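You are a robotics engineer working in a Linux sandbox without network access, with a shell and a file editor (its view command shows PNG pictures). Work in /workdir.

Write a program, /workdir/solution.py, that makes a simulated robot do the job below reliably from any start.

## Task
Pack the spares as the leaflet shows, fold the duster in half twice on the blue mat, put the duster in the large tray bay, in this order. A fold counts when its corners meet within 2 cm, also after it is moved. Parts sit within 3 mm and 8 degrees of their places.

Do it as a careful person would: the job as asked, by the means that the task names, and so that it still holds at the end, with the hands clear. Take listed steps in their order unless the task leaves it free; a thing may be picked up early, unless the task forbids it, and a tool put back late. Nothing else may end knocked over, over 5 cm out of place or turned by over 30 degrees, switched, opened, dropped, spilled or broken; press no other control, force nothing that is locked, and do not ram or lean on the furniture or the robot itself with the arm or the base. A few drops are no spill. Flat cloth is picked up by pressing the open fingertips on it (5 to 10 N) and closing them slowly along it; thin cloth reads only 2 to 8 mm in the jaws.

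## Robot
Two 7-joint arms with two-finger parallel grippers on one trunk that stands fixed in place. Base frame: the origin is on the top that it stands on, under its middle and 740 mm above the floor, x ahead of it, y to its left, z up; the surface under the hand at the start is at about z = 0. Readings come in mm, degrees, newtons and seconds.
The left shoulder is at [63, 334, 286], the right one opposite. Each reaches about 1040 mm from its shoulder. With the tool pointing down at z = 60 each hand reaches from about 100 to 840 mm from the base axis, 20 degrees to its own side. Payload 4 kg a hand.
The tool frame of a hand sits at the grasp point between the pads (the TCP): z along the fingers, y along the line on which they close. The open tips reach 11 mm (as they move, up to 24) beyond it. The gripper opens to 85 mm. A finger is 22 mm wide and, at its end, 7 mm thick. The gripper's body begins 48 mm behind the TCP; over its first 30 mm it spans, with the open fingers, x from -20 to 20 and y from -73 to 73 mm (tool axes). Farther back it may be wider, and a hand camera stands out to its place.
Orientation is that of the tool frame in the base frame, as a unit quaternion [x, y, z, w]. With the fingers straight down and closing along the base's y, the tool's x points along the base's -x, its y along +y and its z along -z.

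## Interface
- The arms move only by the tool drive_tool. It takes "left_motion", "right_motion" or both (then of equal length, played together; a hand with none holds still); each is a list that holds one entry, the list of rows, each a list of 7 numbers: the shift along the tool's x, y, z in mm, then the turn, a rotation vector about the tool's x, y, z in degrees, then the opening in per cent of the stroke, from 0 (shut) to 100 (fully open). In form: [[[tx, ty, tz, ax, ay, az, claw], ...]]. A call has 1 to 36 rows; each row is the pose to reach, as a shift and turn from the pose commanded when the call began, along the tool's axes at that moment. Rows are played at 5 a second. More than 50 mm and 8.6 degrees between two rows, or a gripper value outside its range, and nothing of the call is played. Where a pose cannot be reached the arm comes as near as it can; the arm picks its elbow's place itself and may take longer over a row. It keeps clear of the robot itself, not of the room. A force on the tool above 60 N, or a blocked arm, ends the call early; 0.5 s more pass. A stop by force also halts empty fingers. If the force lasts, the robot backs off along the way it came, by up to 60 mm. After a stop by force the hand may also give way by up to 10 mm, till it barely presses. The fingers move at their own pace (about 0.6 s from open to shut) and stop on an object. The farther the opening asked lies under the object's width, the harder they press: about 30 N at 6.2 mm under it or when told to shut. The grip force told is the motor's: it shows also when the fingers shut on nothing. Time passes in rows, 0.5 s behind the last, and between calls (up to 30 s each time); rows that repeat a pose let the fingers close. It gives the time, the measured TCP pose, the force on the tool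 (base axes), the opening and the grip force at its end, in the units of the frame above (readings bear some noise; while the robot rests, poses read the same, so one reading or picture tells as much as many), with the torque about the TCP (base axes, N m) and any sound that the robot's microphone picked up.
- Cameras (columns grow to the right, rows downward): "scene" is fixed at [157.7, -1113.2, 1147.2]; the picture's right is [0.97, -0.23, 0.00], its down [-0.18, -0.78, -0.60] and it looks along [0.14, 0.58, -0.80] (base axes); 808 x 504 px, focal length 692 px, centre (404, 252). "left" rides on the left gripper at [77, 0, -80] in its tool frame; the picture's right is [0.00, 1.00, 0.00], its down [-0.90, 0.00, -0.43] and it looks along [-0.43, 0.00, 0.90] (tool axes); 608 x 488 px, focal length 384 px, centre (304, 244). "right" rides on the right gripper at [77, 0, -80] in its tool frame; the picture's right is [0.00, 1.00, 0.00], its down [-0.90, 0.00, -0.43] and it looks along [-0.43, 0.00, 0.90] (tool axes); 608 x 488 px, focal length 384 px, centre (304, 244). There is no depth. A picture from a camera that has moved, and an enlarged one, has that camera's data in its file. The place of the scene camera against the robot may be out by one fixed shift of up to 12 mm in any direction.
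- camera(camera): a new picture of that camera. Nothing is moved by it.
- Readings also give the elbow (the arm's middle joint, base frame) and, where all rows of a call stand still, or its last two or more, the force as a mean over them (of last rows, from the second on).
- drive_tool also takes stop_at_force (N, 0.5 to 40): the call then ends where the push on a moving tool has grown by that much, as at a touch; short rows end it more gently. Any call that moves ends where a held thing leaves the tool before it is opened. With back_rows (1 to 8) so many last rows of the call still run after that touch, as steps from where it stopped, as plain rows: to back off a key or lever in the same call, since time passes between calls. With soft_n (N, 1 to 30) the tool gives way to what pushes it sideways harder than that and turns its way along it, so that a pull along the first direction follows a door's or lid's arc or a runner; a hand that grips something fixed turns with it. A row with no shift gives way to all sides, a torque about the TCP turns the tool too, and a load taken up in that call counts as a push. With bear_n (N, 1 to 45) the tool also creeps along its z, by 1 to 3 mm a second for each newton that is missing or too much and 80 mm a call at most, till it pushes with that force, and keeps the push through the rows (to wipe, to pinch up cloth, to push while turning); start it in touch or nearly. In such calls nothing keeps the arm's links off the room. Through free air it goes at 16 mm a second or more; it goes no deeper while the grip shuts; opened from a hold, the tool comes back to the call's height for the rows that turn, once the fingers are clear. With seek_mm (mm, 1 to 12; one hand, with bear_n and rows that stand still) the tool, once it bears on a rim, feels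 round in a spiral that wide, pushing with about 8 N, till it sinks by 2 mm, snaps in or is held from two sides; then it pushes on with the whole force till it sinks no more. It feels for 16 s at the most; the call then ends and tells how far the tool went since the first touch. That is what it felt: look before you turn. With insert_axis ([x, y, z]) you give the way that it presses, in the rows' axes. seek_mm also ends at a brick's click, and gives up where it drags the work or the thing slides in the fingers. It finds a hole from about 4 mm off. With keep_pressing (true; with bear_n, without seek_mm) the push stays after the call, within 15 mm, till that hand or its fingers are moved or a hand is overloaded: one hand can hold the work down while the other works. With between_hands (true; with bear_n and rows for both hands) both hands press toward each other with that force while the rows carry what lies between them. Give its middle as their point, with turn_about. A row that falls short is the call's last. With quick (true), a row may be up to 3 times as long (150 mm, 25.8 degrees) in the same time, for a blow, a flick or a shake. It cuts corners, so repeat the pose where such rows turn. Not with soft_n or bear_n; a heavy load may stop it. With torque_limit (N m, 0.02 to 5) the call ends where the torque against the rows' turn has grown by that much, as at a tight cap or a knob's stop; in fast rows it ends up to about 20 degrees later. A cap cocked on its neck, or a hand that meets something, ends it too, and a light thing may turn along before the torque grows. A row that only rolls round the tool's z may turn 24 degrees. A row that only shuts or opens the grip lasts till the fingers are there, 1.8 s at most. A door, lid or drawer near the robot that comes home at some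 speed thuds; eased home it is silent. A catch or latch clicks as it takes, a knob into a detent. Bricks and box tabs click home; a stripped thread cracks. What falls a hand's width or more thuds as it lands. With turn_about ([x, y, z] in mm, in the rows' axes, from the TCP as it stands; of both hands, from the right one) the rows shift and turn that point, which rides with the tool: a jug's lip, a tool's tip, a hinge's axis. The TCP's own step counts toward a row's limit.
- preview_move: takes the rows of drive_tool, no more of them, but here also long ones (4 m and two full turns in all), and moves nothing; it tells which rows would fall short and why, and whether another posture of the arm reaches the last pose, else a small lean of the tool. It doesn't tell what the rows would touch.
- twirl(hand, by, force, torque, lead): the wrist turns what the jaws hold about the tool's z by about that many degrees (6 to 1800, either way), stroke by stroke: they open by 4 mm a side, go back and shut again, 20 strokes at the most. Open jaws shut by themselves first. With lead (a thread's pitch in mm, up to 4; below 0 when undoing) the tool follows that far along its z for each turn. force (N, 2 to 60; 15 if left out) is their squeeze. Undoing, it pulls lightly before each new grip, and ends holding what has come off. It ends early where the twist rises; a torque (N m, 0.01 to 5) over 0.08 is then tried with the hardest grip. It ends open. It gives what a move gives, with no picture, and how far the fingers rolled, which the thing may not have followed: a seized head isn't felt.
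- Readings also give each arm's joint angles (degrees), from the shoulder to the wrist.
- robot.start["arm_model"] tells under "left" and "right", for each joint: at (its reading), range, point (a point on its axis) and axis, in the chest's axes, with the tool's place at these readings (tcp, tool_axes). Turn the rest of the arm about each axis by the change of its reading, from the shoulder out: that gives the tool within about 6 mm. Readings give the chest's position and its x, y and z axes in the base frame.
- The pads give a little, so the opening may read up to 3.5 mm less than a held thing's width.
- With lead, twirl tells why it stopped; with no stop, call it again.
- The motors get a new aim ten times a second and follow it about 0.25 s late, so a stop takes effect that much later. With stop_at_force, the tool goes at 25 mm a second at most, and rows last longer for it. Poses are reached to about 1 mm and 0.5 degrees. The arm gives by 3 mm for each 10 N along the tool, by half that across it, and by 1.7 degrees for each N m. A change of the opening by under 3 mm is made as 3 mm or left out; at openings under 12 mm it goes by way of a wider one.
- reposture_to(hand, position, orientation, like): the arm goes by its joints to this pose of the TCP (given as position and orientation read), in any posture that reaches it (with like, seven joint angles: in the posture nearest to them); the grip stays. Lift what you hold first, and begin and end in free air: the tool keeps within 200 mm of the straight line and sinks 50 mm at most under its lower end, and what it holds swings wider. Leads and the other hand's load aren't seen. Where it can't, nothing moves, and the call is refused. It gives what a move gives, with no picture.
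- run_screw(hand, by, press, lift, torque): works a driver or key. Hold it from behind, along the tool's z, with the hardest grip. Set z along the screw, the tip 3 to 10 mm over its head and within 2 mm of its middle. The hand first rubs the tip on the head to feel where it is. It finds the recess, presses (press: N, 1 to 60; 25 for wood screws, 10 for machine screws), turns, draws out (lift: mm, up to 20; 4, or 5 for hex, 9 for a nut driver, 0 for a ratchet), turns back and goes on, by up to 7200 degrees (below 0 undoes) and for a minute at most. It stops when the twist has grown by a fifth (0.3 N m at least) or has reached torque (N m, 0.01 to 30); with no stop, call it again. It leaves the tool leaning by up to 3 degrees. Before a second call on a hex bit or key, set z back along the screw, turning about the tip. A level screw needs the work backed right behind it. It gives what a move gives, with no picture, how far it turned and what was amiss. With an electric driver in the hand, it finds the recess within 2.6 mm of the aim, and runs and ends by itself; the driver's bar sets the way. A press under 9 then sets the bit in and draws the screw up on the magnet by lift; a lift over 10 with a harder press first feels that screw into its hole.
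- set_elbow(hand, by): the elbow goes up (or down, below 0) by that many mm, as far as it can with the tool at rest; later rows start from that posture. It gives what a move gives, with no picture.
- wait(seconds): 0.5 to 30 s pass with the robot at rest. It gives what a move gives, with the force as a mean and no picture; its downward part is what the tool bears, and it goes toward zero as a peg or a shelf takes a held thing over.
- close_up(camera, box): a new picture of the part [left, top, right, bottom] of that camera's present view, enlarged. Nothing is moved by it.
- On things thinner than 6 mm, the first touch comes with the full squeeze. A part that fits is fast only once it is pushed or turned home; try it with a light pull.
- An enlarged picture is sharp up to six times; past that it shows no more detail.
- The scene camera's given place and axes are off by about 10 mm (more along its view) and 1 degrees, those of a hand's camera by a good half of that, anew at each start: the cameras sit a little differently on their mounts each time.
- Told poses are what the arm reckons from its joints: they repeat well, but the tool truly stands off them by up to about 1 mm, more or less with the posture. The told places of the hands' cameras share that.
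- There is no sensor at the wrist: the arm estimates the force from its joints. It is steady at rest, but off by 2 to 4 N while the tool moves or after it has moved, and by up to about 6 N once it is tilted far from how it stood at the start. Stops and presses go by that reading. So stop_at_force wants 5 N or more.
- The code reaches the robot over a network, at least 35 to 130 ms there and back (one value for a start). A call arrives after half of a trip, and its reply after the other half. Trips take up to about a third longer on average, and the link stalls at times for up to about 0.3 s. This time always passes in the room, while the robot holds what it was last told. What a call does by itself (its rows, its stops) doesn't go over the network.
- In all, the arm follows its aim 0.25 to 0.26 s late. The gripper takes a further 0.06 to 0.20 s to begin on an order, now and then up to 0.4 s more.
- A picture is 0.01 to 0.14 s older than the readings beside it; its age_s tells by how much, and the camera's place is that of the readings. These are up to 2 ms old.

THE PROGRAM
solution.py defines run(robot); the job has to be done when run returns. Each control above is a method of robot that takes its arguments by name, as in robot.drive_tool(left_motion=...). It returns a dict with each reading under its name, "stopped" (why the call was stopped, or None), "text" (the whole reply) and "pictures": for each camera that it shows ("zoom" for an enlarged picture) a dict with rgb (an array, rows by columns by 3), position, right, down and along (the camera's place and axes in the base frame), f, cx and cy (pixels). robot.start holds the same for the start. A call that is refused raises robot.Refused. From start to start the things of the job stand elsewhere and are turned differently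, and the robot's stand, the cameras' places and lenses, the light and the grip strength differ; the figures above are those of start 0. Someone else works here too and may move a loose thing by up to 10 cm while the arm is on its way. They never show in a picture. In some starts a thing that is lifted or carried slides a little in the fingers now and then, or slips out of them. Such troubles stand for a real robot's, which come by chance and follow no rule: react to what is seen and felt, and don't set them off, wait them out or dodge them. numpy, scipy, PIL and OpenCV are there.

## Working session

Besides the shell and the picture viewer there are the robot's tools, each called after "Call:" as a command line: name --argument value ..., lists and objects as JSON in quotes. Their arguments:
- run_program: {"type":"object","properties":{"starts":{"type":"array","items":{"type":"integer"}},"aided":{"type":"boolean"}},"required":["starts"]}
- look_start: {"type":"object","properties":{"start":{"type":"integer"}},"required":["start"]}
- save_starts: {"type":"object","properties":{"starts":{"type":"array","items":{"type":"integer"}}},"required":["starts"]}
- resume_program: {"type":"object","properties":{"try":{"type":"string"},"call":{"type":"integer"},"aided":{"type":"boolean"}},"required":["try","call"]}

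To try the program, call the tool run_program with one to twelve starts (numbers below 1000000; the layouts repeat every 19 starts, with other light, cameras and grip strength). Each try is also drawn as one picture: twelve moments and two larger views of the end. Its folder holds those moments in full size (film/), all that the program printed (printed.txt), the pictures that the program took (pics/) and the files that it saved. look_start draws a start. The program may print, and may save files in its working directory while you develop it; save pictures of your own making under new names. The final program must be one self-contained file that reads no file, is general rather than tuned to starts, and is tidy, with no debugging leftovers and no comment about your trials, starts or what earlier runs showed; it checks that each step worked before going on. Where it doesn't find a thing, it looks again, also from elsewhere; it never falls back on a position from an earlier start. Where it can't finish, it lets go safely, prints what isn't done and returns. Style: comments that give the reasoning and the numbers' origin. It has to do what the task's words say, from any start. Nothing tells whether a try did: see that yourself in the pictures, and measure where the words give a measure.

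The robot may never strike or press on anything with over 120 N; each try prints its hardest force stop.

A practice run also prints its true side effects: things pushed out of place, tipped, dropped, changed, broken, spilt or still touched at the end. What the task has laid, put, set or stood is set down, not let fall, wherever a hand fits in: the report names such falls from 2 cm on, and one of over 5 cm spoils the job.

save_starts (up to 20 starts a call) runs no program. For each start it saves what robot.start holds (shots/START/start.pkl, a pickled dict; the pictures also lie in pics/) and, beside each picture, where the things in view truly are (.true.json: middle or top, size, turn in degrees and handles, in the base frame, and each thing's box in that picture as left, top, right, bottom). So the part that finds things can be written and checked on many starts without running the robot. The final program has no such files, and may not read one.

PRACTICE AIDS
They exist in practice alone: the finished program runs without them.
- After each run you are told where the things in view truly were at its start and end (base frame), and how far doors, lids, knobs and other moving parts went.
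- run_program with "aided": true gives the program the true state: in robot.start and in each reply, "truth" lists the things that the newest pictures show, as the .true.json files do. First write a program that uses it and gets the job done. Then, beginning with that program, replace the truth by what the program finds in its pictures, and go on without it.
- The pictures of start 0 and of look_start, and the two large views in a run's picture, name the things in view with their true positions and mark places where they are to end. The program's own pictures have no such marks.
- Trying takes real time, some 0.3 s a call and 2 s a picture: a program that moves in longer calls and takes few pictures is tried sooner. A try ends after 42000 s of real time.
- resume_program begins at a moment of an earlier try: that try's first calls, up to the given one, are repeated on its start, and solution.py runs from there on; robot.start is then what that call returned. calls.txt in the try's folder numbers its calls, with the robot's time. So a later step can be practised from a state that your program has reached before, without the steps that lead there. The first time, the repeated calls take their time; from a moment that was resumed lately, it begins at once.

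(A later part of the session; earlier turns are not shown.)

```bash
cd /workdir && cat dev/src/a_head.py dev/src/b_see.py
```

```text
"""Pack the spares, fold the duster twice on the mat and lay it in the large tray bay.

Lengths are in mm and angles in degrees. Sizes of the things are their catalogue sizes;
where the things stand is always read from the pictures of the two hand cameras.
"""
import cv2
import numpy as np
from scipy import ndimage
from scipy.optimize import least_squares, nnls
from scipy.spatial.transform import Rotation

HANDS = ("left", "right")
UP = np.array([0.0, 0.0, 1.0])
STROKE = 85.0                              # full opening of the jaws
CAMERA_AT = np.array([77.0, 0.0, -80.0])   # hand camera in the tool frame
CAMERA_TILT = 25.5                         # its axis against the tool's: asin(0.43)
WRIST = 310.0                              # TCP to the centre of the wrist
SHOULDER = {"left": np.array([63.0, 334, 286]), "right": np.array([63.0, -334, 286])}
FOLDED_ARM = 262.0                         # least shoulder-to-wrist span the elbow allows

# The tray in its own frame: u along the rows of holders, v from the bay to the holders.
TRAY_HALF = (113.0, 165.0)
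TRAY_FLOOR, TRAY_RIM = 4.0, 24.0
BAY_CENTRE, BAY_HALF = (0.0, -64.0), (110.0, 95.0)
DIVIDER = 31.0                             # v of the wall between the bay and the holders
RING_TOP, RING_WALL = 20.0, 3.0
MAT_HALF, MAT_TOP = 190.0, 3.0
DUSTER = 270.0                             # side of the open duster


class Spare:
    """A part. `bands` are its stretches as (colour, width, (from height, to height)), the telling one
    first; `tips` is the height above its foot at which the fingertips hold it; `seat` is its holder
    in the tray frame and `holder` that holder's colour."""

    def __init__(self, name, size, height, bands, tips, seat, holder):
        self.name, self.size, self.height, self.bands = name, size, height, bands
        self.tips, self.seat, self.holder = tips, seat, holder
        self.colour, _, self.band = bands[0]
        self.boxy = size[0] != size[1]
        self.two_headed = bands[0][0] == bands[-1][0]   # both ends look alike from afar
        self.radius = np.hypot(*size) / 2 if self.boxy else size[0] / 2
        self.play = 1.0 if self.boxy else 1.5     # between it and its holder, each side
        self.skin, self.normals, self.paint = self.sample()
        self.colours = np.array([colour for colour, _, _ in bands])[self.paint]

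    def sample(self):
        """Some 300 evenly spread points of the surface, with their normals and their band's number."""
        x, y, z = grid = np.mgrid[-20:20, -20:20, -2:66] + 0.5
        solid = np.zeros(x.shape, int)
        for k, (_, width, (low, high)) in enumerate(self.bands):
            across = (abs(x) < width / 2) & (abs(y) < self.size[1] / 2) if self.boxy else np.hypot(x, y) < width / 2
            solid[across & (low < z) & (z < high)] = k + 1
        slope = -np.array(np.gradient(ndimage.gaussian_filter(np.float32(solid > 0), 1.0)))
        shell = np.flatnonzero((solid > 0) & ~ndimage.binary_erosion(solid > 0))
        chosen = np.random.default_rng(0).permutation(shell)[:300]
        normals = slope.reshape(3, -1).T[chosen]
        normals /= np.linalg.norm(normals, axis=1, keepdims=True) + 1e-9
        return grid.reshape(3, -1).T[chosen] + normals / 2, normals, solid.ravel()[chosen] - 1


def nozzle(colour, u):
    return Spare(colour + " nozzle", (18, 18), 46, ((colour, 18, (13, 31)), ("brass", 18, (0, 13))), 19, (u, 65), colour)


# In the order of the leaflet's steps 2 to 7, each with the holder that the leaflet shows.
SPARES = (
    Spare("oil dropper", (30, 30), 74, (("amber", 30, (1, 47)), ("amber", 23, (47, 52)), ("plain", 16, (52, 64))),
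          26, (-81, 129), "amber"),
    Spare("grease pot", (36, 36), 32, (("blue", 36, (24, 32)), ("plain", 34, (0, 24))), 20, (-27, 129), "blue"),
    Spare("test wire spool", (33, 33), 34, (("black", 33, (32, 34)), ("copper", 30, (2, 32)), ("black", 33, (0, 2))),
          20, (27, 129), "brown"),
    Spare("fuse pack", (36, 22), 32, (("plain", 36, (0, 32)),), 19, (81, 129), "bright"),
    Spare("spare sensor", (22, 22), 46, (("black", 22, (36, 46)), ("plain", 21, (0, 36))), 22, (81, 65), "black"),
    nozzle("green", 27), nozzle("yellow", -27), nozzle("red", -81),
)
RINGED = tuple(s for s in SPARES if s.holder in ("amber", "blue", "green", "yellow", "red"))   # these mark the tray


class Trouble(Exception):
    """A step that could not be finished."""


def heading(angle):
    a = np.radians(angle)
    return np.array([np.cos(a), np.sin(a), 0.0])


def bearing(d):
    return np.degrees(np.arctan2(d[1], d[0]))


def wrap(angle, period=360.0):
    return (angle + period / 2) % period - period / 2


def unit(d):
    return d / max(np.linalg.norm(d), 1e-9)


def at_height(p, z):
    return np.array([p[0], p[1], z], float)


class Frame:
    """A place and a turn on the table; calling it maps (u, v, z) to the base frame."""

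    def __init__(self, centre, yaw):
        self.centre, self.yaw = at_height(centre, 0), float(yaw)
        self.u, self.v = heading(yaw), heading(yaw + 90)

    def __call__(self, u, v, z=0.0):
        u, v, z = (np.asarray(x, float)[..., None] for x in (u, v, z))
        return self.centre + u * self.u + v * self.v + z * UP

    def local(self, p):
        d = np.asarray(p, float)[..., :2] - self.centre[:2]
        return np.stack([d @ self.u[:2], d @ self.v[:2]], -1)


# --------------------------------------------------------------------------- pictures

def soft(margin, width):
    return np.clip(0.5 + margin / width, 0, 1).astype(np.float32)


class View:
    """A hand camera's picture with its corrected pose and white-balanced colour ratios."""

    def __init__(self, picture, mount=np.zeros(6), white=np.ones(3)):
        self.rgb = np.asarray(picture["rgb"], np.float32)
        self.f = picture["f"]
        self.middle = np.array([picture["cx"], picture["cy"]]) - 0.5
        axes = np.array([picture[k] for k in ("right", "down", "along")], float).T
        self.told = np.array(picture["position"], float), Rotation.from_matrix(axes).as_matrix()
        self.set_mount(mount)
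        self.set_white(white)

    def set_mount(self, mount):
        place, axes = self.told
        self.place = place + axes @ mount[:3]
        self.axes = axes @ Rotation.from_rotvec(mount[3:], degrees=True).as_matrix()

    def set_white(self, white):
        # Log ratios don't change with exposure or shade; the 6 counts tame the grain in the dark.
        smooth = cv2.GaussianBlur(self.rgb, (0, 0), 0.7)
        logs = np.log(smooth / np.float32(white) + 6)
        rg, bg = logs[..., 0] - logs[..., 1], logs[..., 2] - logs[..., 1]
        # Overexposed red is restored on pale things: wood, tray and white plastic all have rg near -0.6 bg.
        burnt = (smooth[..., 0] > 246) & (bg > -0.55)
        self.bg = np.where(burnt, np.minimum(bg, 0), bg)
        self.rg = np.where(burnt, np.maximum(rg, -0.6 * self.bg), rg)
        self.light = logs[..., 1]
        self.maps = {}

    def project(self, points):
        q = (np.asarray(points, float) - self.place) @ self.axes
        return q[..., :2] / np.maximum(q[..., 2:], 1.0) * self.f + self.middle

    def hit(self, pixels, z):
        """Where the rays of these pixels meet the level z."""
        n = (np.asarray(pixels, float) - self.middle) / self.f
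        rays = np.concatenate([n, np.ones_like(n[..., :1])], -1) @ self.axes.T
        return self.place + rays * ((z - self.place[2]) / np.minimum(rays[..., 2:], -1e-3))

    def plan(self, image, frame, z, half, step, outside=0.0):
        """`image` redrawn as a map of the level z: index [i, j] is (u, v) = (i, j) * step - half."""
        g = np.arange(-half, half + step / 2, step)
        px = self.project(frame(g[:, None], g[None, :], z)).astype(np.float32)
        return cv2.remap(image, px[..., 0], px[..., 1], cv2.INTER_LINEAR, borderValue=outside)

    def colour(self, name):
        """How much each pixel has that colour, 0 to 1. The limits lie midway between the colour
        and what surrounds it: wood has rg 0.23 and bg -0.39, the tray 0 and 0, the mat -0.28 and 0.24."""
        if name not in self.maps:
            rg, bg, red, green = self.rg, self.bg, self.rgb[..., 0], self.rgb[..., 1]
            rule = {
                "red": lambda: soft(rg - 0.6, 0.4) * soft(bg + 0.55, 0.15),
                "green": lambda: soft(-0.22 - rg, 0.4) * soft(-0.18 - bg, 0.15),
                "blue": lambda: soft(bg - 0.3, 0.35),
                "yellow": lambda: soft(-0.74 - bg, 0.45) * soft(0.36 - rg, 0.1),
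                "amber": lambda: soft(rg - bg - 0.95, 0.4) * soft(0.56 - rg, 0.1) * soft(rg - 0.2, 0.1),
                # Brass has nearly the hue of yellow plastic, but is darker.
                "brass": lambda: soft(rg - 0.11, 0.08) * soft(0.52 - rg, 0.1) * soft(-0.58 - bg, 0.25)
                * (1 - self.colour("yellow") * soft(self.shade() + 0.12, 0.2)),
                "copper": lambda: soft(rg - 0.5, 0.2) * soft(-0.5 - bg, 0.3),
                "brown": lambda: soft(rg - 0.17, 0.25) * soft(-0.3 - self.shade(), 0.2),
                "black": lambda: soft(-0.8 - self.shade(), 0.3) * soft(0.22 - abs(rg - 0.03), 0.12) * soft(0.3 - abs(bg), 0.15),
                # Steel and white plastic: the tray, which sets the white balance, is 0.12 bluer, unless they are burnt out.
                "plain": lambda: np.maximum(self.colour("bright") * np.maximum(soft(rg - bg - 0.01, 0.04), soft(green - 238, 10)),
                                            soft(0.5 - rg + bg, 0.15) * soft(cv2.GaussianBlur(rg - bg, (0, 0), 1.5) - 0.06, 0.06)
                                            * soft(self.shade() + 1, 0.3)),
                "white": lambda: self.pale(0.19) * soft(self.shade() + 0.14, 0.15),
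                "bright": lambda: self.pale(0.19) * soft(self.shade() - 0.1, 0.1),
                "wood": lambda: soft(0.11 - abs(rg - 0.24), 0.04) * soft(0.16 - abs(bg + 0.42), 0.06),
                "mat": lambda: soft(bg - rg - 0.1, 0.5),
                # The duster has rg 0.6 and bg -1. The more its red is overexposed, the less the former tells.
                "orange": lambda: np.maximum(soft(rg - 0.42, 0.2) * soft(rg - bg - 0.7, 0.2), soft(-0.68 - bg, 0.3)
                                             * np.maximum(soft(red - 225, 20) * soft(rg - 0.3, 0.1), soft(red - 246, 6))),
            }
            self.maps[name] = rule[name]()
        return self.maps[name]

    def pale(self, limit):
        return soft(limit - abs(self.bg), 0.2) * soft(limit - 0.02 - abs(self.rg), 0.1)

    def shade(self):
        """Log lightness against the tray's floor (wood is 0.22 darker), as the exposure changes with the view."""
        if "shade" not in self.maps:
            grey = (abs(self.rg) < 0.03) & (abs(self.bg) < 0.04) & (self.light > np.median(self.light) - 0.3)
            wood = self.colour("wood") > 0.5
            level = np.percentile(self.light[grey], 70) if grey.mean() > 0.08 else \
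                np.median(self.light[wood]) + 0.22 if wood.mean() > 0.02 else np.median(self.light)
            self.maps["shade"] = self.light - level
        return self.maps["shade"]

    def outline(self, centre, size, band, yaw=0.0):
        """Pixel outline of an upright cylinder (equal sizes) or box between two heights."""
        if size[0] == size[1]:
            a = np.linspace(0, 2 * np.pi, 40, endpoint=False)
            u, v = np.cos(a), np.sin(a)
        else:
            u, v = np.array([1, 1, -1, -1]), np.array([1, -1, -1, 1])
        frame = Frame(centre, yaw)
        rims = [frame(u * size[0] / 2, v * size[1] / 2, z) for z in band]
        return cv2.convexHull(self.project(np.concatenate(rims)).astype(np.float32))[:, 0]

    def match(self, likeness, shape, centre, z, reach):
        """Slide a silhouette over a colour map. `shape(paint, centre)` gives its inside and the part
        that may have any colour. Returns the best centre and the contrast to the fringe (1 is perfect)."""
        centre, quality = at_height(centre, z), 0.0
        for _ in range(2):
            px = self.project(centre)
            scale = self.f / max((centre - self.place) @ self.axes[:, 2], 40.0)
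            half, slide = int(44 * scale) + 4, int(reach * scale) + 2
            corner = np.round(px).astype(int) - half
            if not (0 <= px[0] < likeness.shape[1] and 0 <= px[1] < likeness.shape[0]):
                return centre, 0.0

            def paint(polygon):
                fine = np.zeros((8 * half + 4, 8 * half + 4), np.uint8)
                cv2.fillConvexPoly(fine, np.round(((polygon - corner + 0.5) * 4 - 0.5) * 16).astype(np.int32), 1, shift=4)
                return fine

            inside, free = shape(paint, centre)
            fringe = (cv2.distanceTransform(1 - inside, cv2.DIST_L2, 3) < max(10 * scale, 8)) & (inside == 0)
            inside, fringe = (np.float32(m & (free == 0)) for m in (inside > 0, fringe))
            kernel = inside / max(inside.sum(), 1) - fringe / max(fringe.sum(), 1)
            kernel = 16 * cv2.resize(kernel, (2 * half + 1,) * 2, interpolation=cv2.INTER_AREA)
            pad = half + slide + 1
            x, y = corner - slide + pad
            window = np.pad(likeness, pad)[y:y + 2 * (half + slide) + 1, x:x + 2 * (half + slide) + 1]
            score = cv2.matchTemplate(window, kernel, cv2.TM_CCORR)
            smooth = cv2.GaussianBlur(score, (0, 0), 0.8)
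            i, j = np.array(np.unravel_index(smooth[1:-1, 1:-1].argmax(), (2 * slide - 1,) * 2)) + 1
            vertex = [0.5 * (a - c) / min(a - 2 * b + c, -1e-6) for a, b, c in (smooth[i, j - 1:j + 2], smooth[i - 1:i + 2, j])]
            centre = self.hit(px + np.array([j, i]) - slide + np.clip(vertex, -1, 1), z)
            quality, reach = float(score[i, j]), 2.0
        return centre, quality

    def holder(self, spare, tray, reach):
        """Centre and quality of the empty holder of a part."""
        inner = np.array(spare.size) + 2 * spare.play
        # Of the white frame only the top is lighter than the floor.
        band = (RING_TOP, RING_TOP) if spare.boxy else (TRAY_FLOOR, RING_TOP)

        def shape(paint, c):
            low, high = (paint(self.outline(c, inner, [z], tray.yaw)) for z in band)
            return paint(self.outline(c, inner + 2 * RING_WALL, band, tray.yaw)) - (low & high), 0 * low

        # On the grey floor half of a ring's own tint is enough to tell it.
        tint = {"amber": -0.45 - self.bg, "yellow": -0.55 - self.bg, "red": self.rg - 0.5}
        likeness = soft(tint[spare.holder], 0.5) if spare.holder in tint else self.colour(spare.holder)
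        return self.match(likeness, shape, tray(*spare.seat), np.mean(band), reach)

    def part(self, spare, near, reach, seated=False):
        """Foot, turn (None if it shows none) and quality of a part standing at the height of `near`."""
        floor = near[2]
        band = floor + np.array((spare.height,) * 2 if spare.boxy else spare.band)
        likeness = self.colour("white" if spare.boxy else spare.colour)
        # Cap, tip or label cover a part of the colour: (width, heights) of what to leave out.
        cover = {"amber": (18, (47, 62)), "blue": (27, (32,)), "black": (1, (34,)), "plain": (12, (32,))}
        width, heights = cover.get(spare.colour, (9, (31, 38)))

        def fit(centre, yaw, reach):
            def shape(paint, c):
                inside = paint(self.outline(c, spare.size, band, yaw))
                free = paint(self.outline(c, (width, width), np.array(heights) + floor))
                if seated and spare.holder != "brown":   # the holder has the part's colour, so leave it out too
                    outer = np.array(spare.size) + 2 * (spare.play + RING_WALL + 1)
                    free |= paint(self.outline(c, outer, (floor, RING_TOP), yaw)) & (1 - inside)
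                return inside, free
            return self.match(likeness, shape, centre, band.mean(), reach)

        if spare.boxy:
            # Its sides are white too, but lie in half shade: keep what is nearly as light as the top.
            plan = self.plan(np.where(likeness > 0.5, self.light, 0).astype(np.float32), Frame(near, 0), band[1], 20, 1)
            top = np.percentile(plan[plan > 0], 85) if (plan > 0).any() else 0.0
            likeness = likeness * soft(self.light - top + 0.09, 0.08)
            yaw = self.grain(likeness, near, band[1], 24 + min(reach, 6))
            centre, _ = fit(near, yaw, reach)
            yaw = self.grain(likeness, centre, band[1], 24)
            centre, quality = fit(centre, yaw, 2)
        else:
            centre, quality = fit(near, 0.0, reach)
            yaw = self.grain(soft(0.3 - self.bg, 0.4), centre, band[1], 16) if spare.colour == "blue" else None
        return at_height(centre, floor), yaw, quality

    def printed(self, centre):
        """Whether the white face with this centre bears letters."""
        face = self.plan(self.light, Frame(centre, 0), centre[2], 6, 0.5)
        return np.ptp(np.percentile(face, (10, 90))) > 0.15

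    def grain(self, likeness, centre, z, radius):
        """Direction of the long side of the oblong patch (a label, a box's top) round `centre`."""
        patch = self.plan(likeness, Frame(centre, 0), z, radius, 0.25)
        g = np.linspace(-radius, radius, len(patch))
        mask = np.uint8((patch > 0.5) & (np.hypot(g[:, None], g[None, :]) < radius))
        mask = cv2.morphologyEx(mask, cv2.MORPH_CLOSE, np.ones((7, 7), np.uint8))
        blobs = cv2.findContours(mask, cv2.RETR_EXTERNAL, cv2.CHAIN_APPROX_SIMPLE)[0]
        if not blobs:
            return 0.0
        m = cv2.moments(cv2.convexHull(max(blobs, key=cv2.contourArea)))
        return np.degrees(0.5 * np.arctan2(2 * m["mu11"], m["mu02"] - m["mu20"]))

    def spots(self, colour):
        """Pixels of each patch of a colour that isn't far too large or small for a part."""
        labels, _ = ndimage.label(ndimage.binary_opening(self.colour(colour) > 0.5, np.ones((4, 4))))
        for k, box in enumerate(ndimage.find_objects(labels), 1):
            pixels = np.argwhere(labels[box] == k)[:, ::-1] + (box[1].start, box[0].start)
            centre = self.hit(pixels.mean(axis=0), 20)
            area = len(pixels) * ((centre - self.place) @ self.axes[:, 2] / self.f) ** 2
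            if 50 < area < 5000 and np.linalg.norm(centre - self.place) < 900:
                yield pixels

    def tray(self):
        """The tray's frame, from the pattern of its bright rings; None if they don't show."""
        middle, half, step = self.hit(self.middle, RING_TOP), 400, 2.0
        frame, maps = Frame(middle, 0), []
        g = np.hypot(*np.mgrid[-16:17, -16:17]) * step
        for spare in RINGED:
            r = spare.size[0] / 2 + spare.play + RING_WALL / 2
            on, off = np.float32(abs(g - r) < 3), np.float32(abs(g - r - 9) < 2)
            plan = self.plan(self.colour(spare.holder), frame, 12, half, step)
            maps.append(cv2.dilate(cv2.filter2D(plan, -1, on / on.sum() - off / off.sum()), np.ones((3, 3))))
        best = (0.0, None)
        for yaw in range(-180, 180, 2):
            offsets = [Frame((0, 0), yaw)(s.seat[0], s.seat[1] - 97)[:2] / step for s in RINGED]
            score = sum(np.roll(m, -np.round(o).astype(int), (0, 1)) for m, o in zip(maps, offsets))
            if score.max() > best[0]:
                rows = frame(*(np.array(np.unravel_index(score.argmax(), score.shape)) * step - half))
                best = (score.max(), Frame(rows - 97 * heading(yaw + 90), yaw))
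        return best[1] if best[0] > 1.0 else None   # at least two or three rings agree

    def mat(self):
        """The mat's frame, to within a quarter turn, from where blue ends in a square; None if it doesn't show."""
        frame, half, step = Frame(self.hit(self.middle, MAT_TOP), 0), 500, 5.0
        blue = self.plan(self.colour("mat"), frame, MAT_TOP, half, step)
        best = (0.0, None)
        for yaw in range(0, 90, 2):
            beyond = abs(Frame((0, 0), yaw).local(np.dstack(np.mgrid[-62:63, -62:63] * step))).max(axis=2) - MAT_HALF
            on, off = (np.float32(abs(beyond - side) < 12) for side in (-12, 12))
            score = cv2.filter2D(blue, -1, on / on.sum() - off / off.sum(), borderType=cv2.BORDER_CONSTANT)
            if score.max() > best[0]:
                best = (score.max(), Frame(frame(*(np.array(np.unravel_index(score.argmax(), score.shape)) * step - half)), yaw))
        return best[1] if best[0] > 0.35 else None   # more than one side agrees

    def mat_edge(self, side, reach):
        """Pixels of the mat's edge that the frame `side` points at, wherever wood adjoins it."""
        along, out = np.meshgrid(np.arange(-180, 181, 15), np.arange(-reach, reach + 0.1, 0.5), indexing="ij")
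        px = self.project(side(MAT_HALF + out, along, MAT_TOP)).astype(np.float32)
        blue, wood, red = (cv2.remap(image, px[..., 0], px[..., 1], cv2.INTER_LINEAR)
                           for image in (self.colour("mat"), self.colour("wood"), self.rgb[..., 0].copy()))
        clear = (blue[:, :3].mean(axis=1) > 0.8) & (wood[:, -3:].mean(axis=1) > 0.4)
        rise = np.maximum(np.gradient(red, axis=1), 0) ** 3 + 1e-9
        return self.project(side(MAT_HALF + (rise * out).sum(axis=1) / rise.sum(axis=1), along[:, 0], MAT_TOP))[clear]


def fit_mount(views, misses, frame, mount):
    """Bundle adjustment: the camera's error on its mount and a thing's frame that together explain
    where it showed. `misses(frame)` gives what is left unexplained, in pixels."""
    def residuals(x):
        for view in views:
            view.set_mount(x[:6])
        # Weak priors: a mount is out by about 6 mm (more along the view) and 0.6 degrees; marks are read to 0.3 px.
        return np.concatenate(misses(Frame(x[6:8], x[8])) + [0.3 * x[:6] / (6, 6, 15, 0.6, 0.6, 0.6)])

    x = least_squares(residuals, np.r_[mount, frame.centre[:2], frame.yaw], method="lm").x
    x = least_squares(residuals, x, loss="soft_l1", f_scale=0.4).x
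    return x[:6], Frame(x[6:8], x[8]), float(np.median(np.abs(residuals(x)[:-6])))


def fit_pose(spare, views, known, colour, seeds, floor, rounds=9, crowd=1500):
    """Foot, rotation and quality (0 to 1) of a part that may lie any way: a crowd of guesses, each
    with its stretch of that `colour` at one of `seeds`, is bred toward the pose whose surface best covers
    its colours in all views. `known(view)` masks what else may have those colours."""
    rng = np.random.default_rng(0)
    proofs = []
    for view in views:
        proof = np.array([2 * view.colour(band[0]) - 1 for band in spare.bands])
        proofs.append(np.pad(np.where(known(view) & (proof > 0), 0.2 * proof, proof), ((0, 0), (1, 1), (1, 1))))
    pivot = spare.skin[spare.colours == colour, 2].mean() * UP
    telling = (spare.colours == spare.colour) | (spare.colours == "copper")

    def rate(places, turns):
        matrices = turns.as_matrix().transpose(0, 2, 1)
        points, normals = places[:, None] + (spare.skin - pivot) @ matrices, spare.normals @ matrices
        agreed = matched = shown = 0.0
        for view, proof in zip(views, proofs):
            ray = view.place - places
            facing = np.maximum(normals @ (ray / np.linalg.norm(ray, axis=1, keepdims=True))[..., None], 0)[..., 0]
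            px = np.clip(np.round(view.project(points)).astype(int) + 1, 0, np.array(proof.shape[:0:-1]) - 1)
            votes = facing * proof[spare.paint, px[..., 1], px[..., 0]]
            agreed += votes.sum(axis=1) / len(views)
            matched += np.maximum(votes, 0) @ telling
            shown += facing @ telling
        # It can't reach into the floor under it, and of two poses that look alike it is in the lower, resting one.
        sunk = np.maximum(floor - points[..., 2].min(axis=1), 0)
        upward = abs(matrices[:, :, 2])
        resting = upward.max(axis=1) if spare.boxy else np.maximum(upward[:, 2], np.hypot(upward[:, 0], upward[:, 1]))
        merit = agreed - 2 * sunk - 0.15 * points[..., 2].mean(axis=1) + 5 * resting ** 60
        return merit, matched / (shown + 1)

    places = seeds[rng.integers(len(seeds), size=crowd)]
    # Two thirds of the guesses begin standing or lying flat, the rest anyhow.
    tilts = np.c_[rng.uniform(0, 360, crowd), 90 * rng.integers(3, size=crowd), 90 * rng.integers(2, size=crowd)]
    tilts[::3, 1:] = rng.uniform(0, 180, tilts[::3, 1:].shape)
    turns = Rotation.from_euler("ZYZ", tilts, degrees=True)
    for k in range(rounds):
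        merit, quality = rate(places, turns)
        # Fewer and fewer parents, so that a pose and its reverse both get their chance.
        best = np.argsort(-merit)[:max(4, crowd // 8 >> k)]
        result = places[best[0]] - turns[best[0]].apply(pivot), turns[best[0]], float(quality[best[0]])
        parents = best[np.arange(crowd) % len(best)]
        spread = 0.75 ** k * rng.normal(size=(2, crowd, 3)) * rng.random((2, crowd, 1))
        spread[1, rng.random(crowd) < 0.5, :2] = 0   # half of the children only swivel
        spread[:, :len(best)] = 0
        places = places[parents] + 7 * spread[0]
        turns = Rotation.from_rotvec(35 * spread[1], degrees=True) * turns[parents]
    return result
```

```bash
cd /workdir && cat dev/src/e_pack.py
```

```text
# --------------------------------------------------------------------------- the spares

CARRY = 64.0   # height of a carried part's lowest point: the tallest thing on its way stands 50 high
# Places in the empty bay, clear of its label, where a fallen part is laid and then stood up.
LAY_AT, STAND_AT = (0.0, -115.0), (0.0, -15.0)


class Packer:
    """Puts the spares into their holders with the right hand."""

    def __init__(self, bench):
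        self.bench, self.arms = bench, bench.arms
        self.loose = {}      # part -> (foot, turn of its label), while it is known to stand there
        self.last = {}       # part -> where it was last seen or held
        self.packed = []
        self.misses = 0      # grips that have failed in a row

    def pack_all(self):
        """Pack what isn't packed yet, until a look at each part shows it in its holder."""
        for _ in range(3):
            for spare in (s for s in SPARES if s not in self.packed):
                # A part that fell upside down among the holders needs five rounds.
                if not any(self.pack(spare) for _ in range(12)):
                    raise Trouble(f"the {spare.name} could not be packed")
                self.packed.append(spare)
            if not (wrong := self.misplaced()):
                return
            self.packed = [s for s in SPARES if s not in wrong]
        raise Trouble(f"the {wrong[0].name} does not stay in its holder")

    def pack(self, spare):
        self.sight(spare)
        if spare not in self.loose:
            foot, turn, quality = self.at_seat(spare)
            if self.in_seat(spare, foot, turn, quality):
                return True
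            if self.in_seat(spare, foot, None, quality):   # only turned: take it out and put it in again
                self.loose[spare] = foot, turn
            elif not self.recover(spare):
                return False
        load = self.pick(spare)
        self.misses = self.misses + 1 if load is None else 0
        return load is not None and self.seat(spare, *load) and self.sits(spare)

    # ---- finding

    def lookouts(self):
        tray = self.bench.tray
        for u, v, yaw in ((190, 20, 180), (0, 0, 180), (200, -110, 180), (190, 120, 90), (330, 0, 180), (-60, 90, 180)):
            yield Pose.looking(tray(u, v), 400, tray.yaw + yaw, 8, gap=STROKE)

    def survey(self):
        """Look over the table round the tray, place by place, until all parts have been seen standing."""
        for pose in self.lookouts():
            view = self.bench.look("right", pose)
            for spare in (s for s in SPARES if s not in self.loose):
                spots = [at_height(view.hit(px.mean(axis=0), np.mean(spare.band)), 0) for px in view.spots(spare.colour)]
                fits = [view.part(spare, c, 8) for c in spots if np.any(abs(self.bench.tray.local(c)) > TRAY_HALF)]
                # The leaflet's drawings have the parts' colours too, but no wood round them.
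                fits = [f for f in fits if f[2] > 0.55 and
                        view.plan(view.colour("wood"), Frame(f[0], 0), 0, spare.radius + 22, 2).mean() > 0.25]
                if fits:
                    self.loose[spare] = max(fits, key=lambda f: f[2])[:2]
            if len(self.loose) == len(SPARES):
                break
        log("survey", {s.name[:6]: c[0][:2].round().tolist() for s, c in self.loose.items()})

    def refit(self, view, spare):
        """Refit the tray's frame on the empty holders in view, so that it is exact at this part's."""
        bench, z = self.bench, (TRAY_FLOOR + RING_TOP) / 2
        found = {s: view.hit(px, RING_TOP if s.boxy else z)
                 for _, s, px in bench.rings(view, 12, [s for s in SPARES if s not in self.packed])}
        anchors = sorted(found, key=lambda s: np.hypot(*np.subtract(s.seat, spare.seat)))
        for anchor in anchors:
            arms = [(found[s] - found[anchor], bench.tray(*s.seat) - bench.tray(*anchor.seat)) for s in anchors if s is not anchor]
            turns = [wrap(bearing(a) - bearing(b)) for a, b in arms if abs(np.hypot(*a[:2]) - np.hypot(*b[:2])) < 1.5]
            if turns or len(found) == 1:
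                # One pair of holders gives the turn to a degree only, so the old turn counts as well.
                yaw = bench.tray.yaw + np.median(turns + [0.0])
                log("  refit", anchor.name, (found[anchor] - bench.tray(*anchor.seat))[:2], np.array(turns))
                bench.tray = Frame(found[anchor] - Frame((0, 0), yaw)(*anchor.seat), yaw)
                return True
        return False

    def unmoved(self, view, spare):
        """Whether one of the packed parts next to this part's holder shows where it should."""
        nearest = sorted(self.packed, key=lambda s: np.hypot(*np.subtract(s.seat, spare.seat)))
        return any(self.sits(s, view) for s in nearest[:3])

    def sight(self, spare):
        """Measure the part's holder from right above it: the arm is then as it will be when it brings the part."""
        for _ in range(2):
            tray = self.bench.tray
            self.arms.lift(HOVER, "right")
            view = self.bench.look("right", Pose(tray(*spare.seat, HOVER), tray.yaw + 180))
            if self.refit(view, spare) or self.unmoved(view, spare):
                return
            log("  TRAY?", spare.name, show=True)
            self.bench.find_tray()

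    def at_seat(self, spare, view=None):
        """Foot, turn and quality of the part by its holder; by default as seen from right above."""
        tray = self.bench.tray
        view = view or self.bench.look("right", Pose(tray(*spare.seat, HOVER), tray.yaw + 180))
        return view.part(spare, tray(*spare.seat, TRAY_FLOOR), 8, seated=True)

    def in_seat(self, spare, foot, turn, quality):
        tray = self.bench.tray
        log("  in seat", spare.name, (foot - tray(*spare.seat))[:2], turn, round(quality, 2))
        # One that stands on the rim shows 6 mm off from here. A label may be 8 degrees off; the fuse pack
        # shows its turn badly in its white holder, but that leaves it no room to turn as much.
        return quality > 0.45 and np.linalg.norm(tray.local(foot) - spare.seat) < 3.2 and (
            turn is None or abs(wrap(turn - tray.yaw, 180)) < (20 if spare.boxy else 6.5))

    def sits(self, spare, view=None):
        return self.in_seat(spare, *self.at_seat(spare, view))

    def misplaced(self):
        """The parts that don't sit in their holders. With no holder empty, most of the parts tell where the tray is."""
        bench = self.bench
        for _ in range(2):
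            bench.arms.lift(HOVER, "right")
            fits = {s: self.at_seat(s) for s in SPARES}
            feet = {s: foot for s, (foot, _, quality) in fits.items() if quality > 0.45}
            if len(feet) > len(SPARES) / 2:
                yaw = bench.tray.yaw + np.median([wrap(bearing(feet[a] - feet[b]) - bearing(bench.tray(*a.seat) - bench.tray(*b.seat)))
                                                  for a in feet for b in feet if a.seat[0] > b.seat[0]])
                bench.tray = Frame(np.median([foot - Frame((0, 0), yaw)(*s.seat) for s, foot in feet.items()], axis=0), yaw)
                break
            bench.find_tray()
        wrong = [s for s in SPARES if not self.in_seat(s, *fits[s])]
        log(" MISPLACED", [s.name for s in wrong])
        return wrong

    def known(self, view, spare):
        """Mask of what may be mistaken for this part: its holder, the other parts, the bay's black and white label."""
        tray, mask = self.bench.tray, np.zeros(view.light.shape, np.uint8)
        shapes = [(BAY_CENTRE, (94, 28), (TRAY_FLOOR,))] if np.isin(spare.colours, ("plain", "black")).mean() > 0.3 else []
        shapes += [(s.seat, np.array(s.size) + 11, (TRAY_FLOOR, RING_TOP)) for s in self.packed + [spare]]
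        shapes += [(s.seat, np.array(s.size) + 3, (TRAY_FLOOR, TRAY_FLOOR + s.height)) for s in self.packed]
        shapes += [(tray.local(foot), np.array(s.size) + 4, (0, s.height)) for s, (foot, _) in self.loose.items()]
        if spare.colour == "black":   # the fingers, and the shade in the small rings
            mask[285:] = 1
            shapes += [(s.seat, s.size, (RING_TOP,)) for s in SPARES if s.radius < 12]
        for place, size, band in shapes:
            cv2.fillConvexPoly(mask, view.outline(tray(*place), size, band, tray.yaw).astype(np.int32), 1)
        return mask > 0

    def track_down(self, spare):
        """Foot and rotation of a part that may have fallen, rolled or been moved."""
        bench, tray = self.bench, self.bench.tray
        yaw, tried, doubtful = tray.yaw + 180, [], []

        def known(view):
            return self.known(view, spare)

        def floor(p):
            return TRAY_FLOOR * np.all(abs(tray.local(p)) < TRAY_HALF)

        def over(p, aside, slant, distance, gap):
            # The leaflet leans back from v = 200 on; below v = 215 the hand stays well clear of it.
            u, v = tray.local(p) + (-25, aside)
            return Pose.looking(tray(u, min(v, 215), 20), distance, yaw, slant, gap)

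        first = [over(self.last[spare], 0, 15, 330, STROKE)] if spare in self.last else []
        for pose in first + list(self.lookouts()):
            view, guesses = bench.look("right", pose), []
            for colour in {c for c, _, _ in spare.bands if c == spare.colour or np.mean(spare.colours == c) > 0.45}:
                for px in view.spots(colour):
                    seeds = np.concatenate([view.hit(px, z) for z in (10, 20, 30, 40)])
                    u, v = tray.local(seeds.mean(axis=0))
                    if u > -160 and v < 260:   # not the duster, nor the leaflet's drawings
                        foot, turn, quality = fit_pose(spare, [view], known, colour, seeds, floor(seeds.mean(axis=0)), 5, 400)
                        place = foot + turn.apply(spare.skin.mean(axis=0))
                        if quality > 0.25:
                            guesses.append((quality - np.hypot(*(place - self.last.get(spare, place))[:2]) / 500, place, colour, seeds))
            for _, place, colour, seeds in sorted(guesses, key=lambda g: -g[0])[:3]:
                if all(np.linalg.norm((place - p)[:2]) > 15 for p in tried):
                    tried.append(place)
                    # From three sides, each about 25 degrees off plumb, for its height and tilt.
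                    views = [bench.look("right", over(place, aside, slant, 250, 0)) for aside, slant in ((100, 10), (0, 30), (-100, 10))]
                    foot, turn, quality = fit_pose(spare, views, known, colour, seeds, floor(place))
                    log("  FOUND", spare.name, tray.local(foot), foot[2], "axis", (10 * turn.apply(UP) @ np.array([tray.u, tray.v, UP]).T).round(), quality, show=True)
                    # It has to rest on something, and not be a patch of the leaflet's white paper.
                    body = foot + turn.apply(spare.skin)
                    paper = views[1].plan(views[1].colour("plain"), Frame(body.mean(axis=0), 0), body[:, 2].mean(), 50, 2)
                    paper = paper[np.hypot(*np.mgrid[-25:26, -25:26]) > 17].mean()
                    log("   paper", paper, body[:, 2].min())
                    # Its holder hides much of it. Glare on the wood fits the white box up to 0.4.
                    least = 0.2 if np.linalg.norm(tray.local(foot) - spare.seat) < 25 else 0.45 if spare.boxy else 0.33
                    if body[:, 2].min() < TRAY_RIM + 3 and (floor(place) or paper < 0.2 or (quality > 0.7 and not spare.boxy)):
                        if quality > least:
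                            return foot, turn
                        if quality > 0.18:
                            doubtful.append((quality, foot, turn))
        if not doubtful:
            raise Trouble(f"the {spare.name} was not found")
        return max(doubtful, key=lambda fit: fit[0])[1:]   # the jaws will tell whether it is there

    # ---- picking up

    def room(self, spare, place, yaw, gap, z):
        """How far the open fingers, with their tips at the height z, stay from what else stands there."""
        tray = self.bench.tray
        x, y = np.meshgrid(np.linspace(-11, 11, 7), np.outer((-1, 1), (0, 0.5, 1)))

        def fingers(top):   # 22 wide; 7 thick at the tip and a millimetre more for each 4 above it
            return tray.local(Frame(place, yaw)(x.ravel(), (np.sign(y + 1e-9 * np.repeat((-1, 1), 3)[:, None]) * gap / 2
                                                           + y * (7 + (top - z) / 4)).ravel()))

        things = [(s.seat, s.radius + s.play + RING_WALL, RING_TOP) for s in SPARES]
        things += [(s.seat, s.radius, TRAY_FLOOR + s.height) for s in self.packed]
        things += [(tray.local(foot), s.radius, s.height) for s, (foot, _) in self.loose.items() if s is not spare]
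        room = [np.linalg.norm(fingers(top) - c, axis=1).min() - r for c, r, top in things if top > z - 1]
        if z < TRAY_RIM + 1:
            p = fingers(TRAY_RIM)
            outside = np.max(abs(p) - TRAY_HALF, axis=1) + 1.5
            # The walls are 3 thick, and both fingers have to be on the same side of each.
            room += [max(d.min(), -d.max(), outside.min()) - 1.5 for d in (outside, p[:, 1] - DIVIDER)]
        return min(room + [8.0])

    @staticmethod
    def across(spare, turn, yaw):
        """Width of the standing part between jaws at this yaw."""
        return spare.size[0] if spare.boxy and abs(wrap(turn - yaw, 180)) > 45 else spare.size[1]

    def grip_yaw(self, spare, foot, turn):
        """The yaw that leaves the open fingers most room. The camera stays on the side off the leaflet,
        and a label lies along the fingers' width if it can, as there is most room so at the holder."""
        tray = self.bench.tray
        yaws = tray.yaw + np.arange(30, 211, 10)
        if spare.boxy:
            yaws = [tray.yaw + 120 + wrap(turn + k - tray.yaw - 120, 180) for k in (0, 90)]
        return max(yaws, key=lambda yaw: self.room(spare, foot, yaw, self.across(spare, turn, yaw) + 12, foot[2] + spare.tips)
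                   - (abs(yaw - tray.yaw - 180) / 60 if turn is None else abs(wrap(turn - yaw, 180)) / 20))

    def holds(self, width):
        return self.arms.gripping("right") and width - 6 < self.arms.width("right") < width + 4

    def squeeze(self, width):
        """Take a firm hold, but not the hardest: a weak gripper has to be asked for more. True if the part is held."""
        for under in (4, 8, 12):
            self.arms.jaws(2, right=width - under)
            log("  gripped", self.arms.width("right"), self.arms.now["right_grip_force"])
            if self.arms.now["right_grip_force"] > 12:
                break
        return self.holds(width)

    def pick(self, spare):
        """Grip a standing part. Gives its width, its label's turn in the jaws and the TCP's height over its foot."""
        arms = self.arms
        foot, turn = self.loose.pop(spare)
        yaw = self.grip_yaw(spare, foot, turn)
        self.last[spare] = foot
        # Look from right above it, and again from half way down: it may have been moved meanwhile.
        for z, slack in ((HOVER, 8), (foot[2] + max(spare.height + 50, 100), 5)):
            view = self.bench.look("right", Pose(at_height(foot, z), yaw, gap=62))
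            seen, turn, quality = view.part(spare, foot, 10, np.linalg.norm(self.bench.tray.local(foot) - spare.seat) < 4)
            log(" ", spare.name, "seen", seen - foot, turn, round(quality, 2), "yaw", round(yaw))
            if quality < 0.5 or np.linalg.norm(seen - foot) > slack:
                log("  MOVED", spare.name, z, quality, seen - foot, show=True)
                return None
            foot = seen
            if spare.boxy:
                yaw += wrap(turn - yaw, 90)
        width = self.across(spare, turn, yaw)
        grip = Pose(foot + (spare.tips + tip_length(width)) * UP, yaw, gap=width + 12)
        arms.settle("right", grip.but(place=foot + (spare.height + 30) * UP))
        if arms.go(5.0, right=grip, stop_at_force=7):
            if self.squeeze(width):
                return width, None if turn is None else turn - yaw, grip.place[2] - foot[2]
            arms.jaws(right=width + 12)
        log("  MISSED", spare.name, arms.now["stopped"], show=True)
        return None

    # ---- putting in

    def carry(self, spare, width, *poses):
        """False if the part slips out on the way."""
        if not self.arms.go(25.0, right=list(poses)) and self.holds(width):
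            log("  CARRY STOPPED", self.arms.now["stopped"], show=True)
            self.arms.lift(max(pose.place[2] for pose in poses), "right")
            self.arms.go(15.0, right=list(poses[-2:]))
        self.last[spare] = self.arms.aim["right"].place
        if not self.holds(width):
            log("  LOST", spare.name, self.bench.tray.local(self.last[spare]), show=True)
        return self.holds(width)

    def seat(self, spare, width, twist, stem):
        arms, bench = self.arms, self.bench
        picked, (u, v), high = arms.aim["right"], spare.seat, stem + CARRY
        # By way of the empty bay, where a part that slips does no harm and is easily picked up again.
        if not self.carry(spare, width, picked.but(place=at_height(picked.place, max(high, picked.place[2] + 25))),
                          Pose(bench.tray(u - 15, 0, high), bench.tray.yaw + 180)):
            return False
        view = bench.look("right")
        rings = bench.rings(view, 8, [s for s in SPARES if s not in self.packed])
        if not any(np.linalg.norm(view.project(bench.tray(*s.seat, 12)) - px) < 10 for _, s, px in rings) and not self.unmoved(view, spare):
            log("  TRAY MOVED?", spare.name, show=True)
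            self.sight(spare)
        tray = bench.tray
        # Jaws across the rows leave most room; a label has to lie along them, as in the leaflet.
        yaw = tray.yaw + (180 if twist is None else 135 + wrap(45 - twist, 180))
        above = Pose(tray(u, v, stem + RING_TOP + 8), yaw)
        if not self.carry(spare, width, arms.aim["right"].but(yaw=yaw), above.but(place=tray(u, v, high)), above):
            return False
        arms.settle("right", above)
        log("  above", arms.measured("right").place - above.place, arms.measured("right").yaw - yaw)

        def on_rim():   # the rim is 16 mm over the floor; the part may have slid down a little in the jaws
            return arms.measured("right").place[2] - stem - TRAY_FLOOR > 10

        arms.touch("right", RING_TOP - TRAY_FLOOR + 11, 6)
        log("  down", spare.name, arms.measured("right").place[2] - stem - TRAY_FLOOR, arms.force("right"))
        if on_rim() and self.holds(width):
            arms.play({"right": [arms.aim["right"]] * 2}, bear_n=8, seek_mm=6)
            log("  seek", arms.measured("right").place[2] - stem - TRAY_FLOOR, show=True)
            if on_rim() and self.holds(width):   # it must have shifted in the jaws: grip it anew
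                aside = Pose(tray(*STAND_AT, high), yaw)
                if self.carry(spare, width, above.but(place=tray(u, v, high)), aside):
                    self.set_down(spare, width, aside.but(place=tray(*STAND_AT, stem + TRAY_FLOOR)))
                return False
        arms.jaws(2, right=width + 7)
        arms.lift(HOVER, "right")
        return True

    def set_down(self, spare, width, pose):
        """Lower the part until it is felt to rest, near `pose`; let go and draw back along the fingers."""
        arms = self.arms
        if self.carry(spare, width, pose.shifted(15 * UP)):
            arms.touch("right", arms.aim["right"].place[2] - pose.place[2] + 14, 6)
            log("  set down", arms.measured("right").place[2] - pose.place[2], show=True)
            arms.jaws(3, right=width + 14)
            there = arms.aim["right"]
            back = there.shifted(there.turn.apply(-45 * UP) + 10 * UP)
            arms.go(20.0, right=[back, back.but(place=at_height(back.place, 130))])
            arms.go(right=Pose(at_height(pose.place, HOVER), pose.yaw))

    # ---- a part that isn't standing where it stood

    def recover(self, spare):
        """Find the part anew. True if it stands upright; if not, it is brought one step nearer to that."""
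        tray = self.bench.tray
        foot, turn = self.track_down(spare)
        axis = turn.apply(UP)
        body = foot + turn.apply(spare.skin)
        if spare.two_headed:
            # The spool may stand on either end. Of the fuse pack only the label tells the top; while that
            # is out of sight any side will do for it, as long as all quarter turns go the same way.
            up = tray.v if abs(axis[2]) < 0.9 else -UP if spare.boxy else UP
            if axis @ up < 0:
                foot, turn, axis = foot + spare.height * axis, turn * Rotation.from_euler("x", 180, degrees=True), -axis
        top = at_height(body.mean(axis=0), body[:, 2].max())
        upright = self.bench.look("right", Pose(at_height(top, HOVER), tray.yaw + 180)).printed(top) if spare.boxy else axis[2] > 0.9
        self.last[spare] = middle = body.mean(axis=0)
        if upright:
            floors = (TRAY_FLOOR, RING_TOP) if np.all(abs(tray.local(middle)) < TRAY_HALF) else (0.0,)
            near = at_height(middle, min(floors, key=lambda z: abs(z - body[:, 2].min())))
            near, label, quality = self.bench.look("right", Pose(at_height(near, HOVER), tray.yaw + 180)).part(spare, near, 8)
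            if quality > 0.5 and self.misses < 2:
                self.loose[spare] = near, label
                return True
        # The way that its top end points, or will point after a quarter turn.
        way = bearing(axis) if abs(axis[2]) < 0.9 else bearing(turn.apply([1, 0, 0])) if spare.boxy else tray.yaw + 90
        u, v = tray.local(middle) - LAY_AT
        ready = abs(u) < 65 and -25 < v < 120 and abs(wrap(way - tray.yaw - 90, 360 if abs(axis[2]) < 0.9 else 90)) < 35
        if ready and abs(axis[2]) > 0.9:
            way = tray.yaw + 90 + wrap(way - tray.yaw - 90, 90)
        self.turn_over(spare, foot, turn, way, ready and not upright and axis[2] < 0.5)
        return False

    def turn_over(self, spare, foot, turn, way, tip):
        """Take the part across its axis and lay it in the bay with `way` toward the holders; or, if it
        lies so already, `tip` it up by a quarter turn: the fingers lean 20 degrees one way to take it
        and 70 the other way to stand it, which keeps both the camera and the wrist off the tray."""
        arms, tray = self.arms, self.bench.tray
        axis, body = turn.apply(UP), foot + turn.apply(spare.skin)
        if tip:   # it rests on the bay's floor, which is known better than the pictures give its height
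            foot, body = (p + (TRAY_FLOOR - body[:, 2].min()) * UP for p in (foot, body))
        plans = []
        for along in (0,) if tip else (0, -5, 5, -10, 10):
            at = foot + (spare.tips + along) * axis
            for askew in (0,) if tip or spare.boxy else (0, -20, 20) if abs(axis[2]) < 0.9 else range(-90, 90, 30):
                yaw = 135 + wrap(way + askew + 180 - 135, 360 if tip else 180)
                x, y = Frame(at, yaw).local(body).T
                y = y[abs(x) < 12]
                place = at + heading(yaw + 90) * (y.max() + y.min()) / 2
                for z in (max(at[2] - 4, body[:, 2].min() + 5.5), RING_TOP + 1.5, TRAY_RIM + 1.5):
                    # Room for the fingers comes first, then a hold below the part's widest place.
                    merit = min(self.room(spare, place, yaw, np.ptp(y) + 6, z), 3) - abs(z - at[2] + 4) / 3
                    plans.append((merit - abs(along) / 8 - abs(askew) / 40 - 9 * (z < at[2] - 5), at_height(place, z), yaw, askew))
        plans.sort(key=lambda plan: -plan[0])
        merit, tips, yaw, askew = plans[0 if tip else self.misses]   # another hold, if the best one keeps failing
        if (merit < -4 or self.misses > 2) and not tip and body[:, 2].min() < TRAY_FLOOR + 4:
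            self.misses = 0
            return self.rake(spare, body, way)
        x, y = Frame(tips, yaw - askew).local(body).T
        width = np.ptp(y[abs(x) < 9])
        gap = width + 6 + abs(askew) / 3 + np.clip(2 * self.room(spare, tips, yaw, width + 8, tips[2]), 0, 8)
        grip = Pose.of_tips(tips, yaw, -20 * tip * heading(way), gap)
        log("  TIP" if tip else "  LAY", spare.name, merit, tray.local(tips), tips[2], yaw, width, gap, show=True)
        arms.go(right=grip.but(place=at_height(grip.place, HOVER)))
        arms.settle("right", grip.but(place=at_height(grip.place, 85)))
        if not arms.go(5.0, right=grip, stop_at_force=6):
            log("  blocked", arms.measured("right").place[2] - grip.place[2], show=True)
            arms.go(right=arms.aim["right"].shifted(1.5 * UP))
        if not self.squeeze(width):
            arms.jaws(right=gap)
            self.misses += 1
            return
        held, self.misses = arms.aim["right"], 0
        if tip:
            end = Pose.of_tips(tray(*STAND_AT), tray.yaw + 270, 70 * tray.v, held.gap)
        else:
            end = Pose(tray(*LAY_AT), yaw + wrap(tray.yaw + 90 - way - askew + yaw - 135) + 135 - yaw, gap=held.gap)
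        swing = end.turn * held.turn.inv()
        end.place[2] = TRAY_FLOOR - swing.apply(body - held.place)[:, 2].min()
        high = held.place[2] + CARRY - body[:, 2].min()
        if self.carry(spare, width, held.but(place=at_height(held.place, high)), end.but(place=at_height(end.place, high))):
            self.set_down(spare, width, end)

    def rake(self, spare, body, way):
        """No finger fits beside the lying part: press on it and draw it along its axis, to where there is most room."""
        arms, yaw = self.arms, 135 + wrap(way - 135, 180)
        top = Pose.of_tips(at_height(body.mean(axis=0), body[:, 2].max()), yaw, 0 * UP, 0.0)
        shift = max((35 * heading(way + k) for k in (0, 180, 30, 150, 210, 330)), key=lambda d: sum(
            self.room(spare, top.place + t * d, yaw, gap, TRAY_FLOOR) for t in (0.5, 1, 1.5) for gap in (0, spare.size[1] + 6)))
        log("  RAKE", spare.name, shift, show=True)
        arms.go(right=[top.but(place=at_height(top.place, HOVER)), top.shifted(35 * UP)])
        if arms.touch("right", 41):
            arms.go(4.0, right=arms.aim["right"].shifted(shift), bear_n=4)
        arms.lift(HOVER, "right")
```

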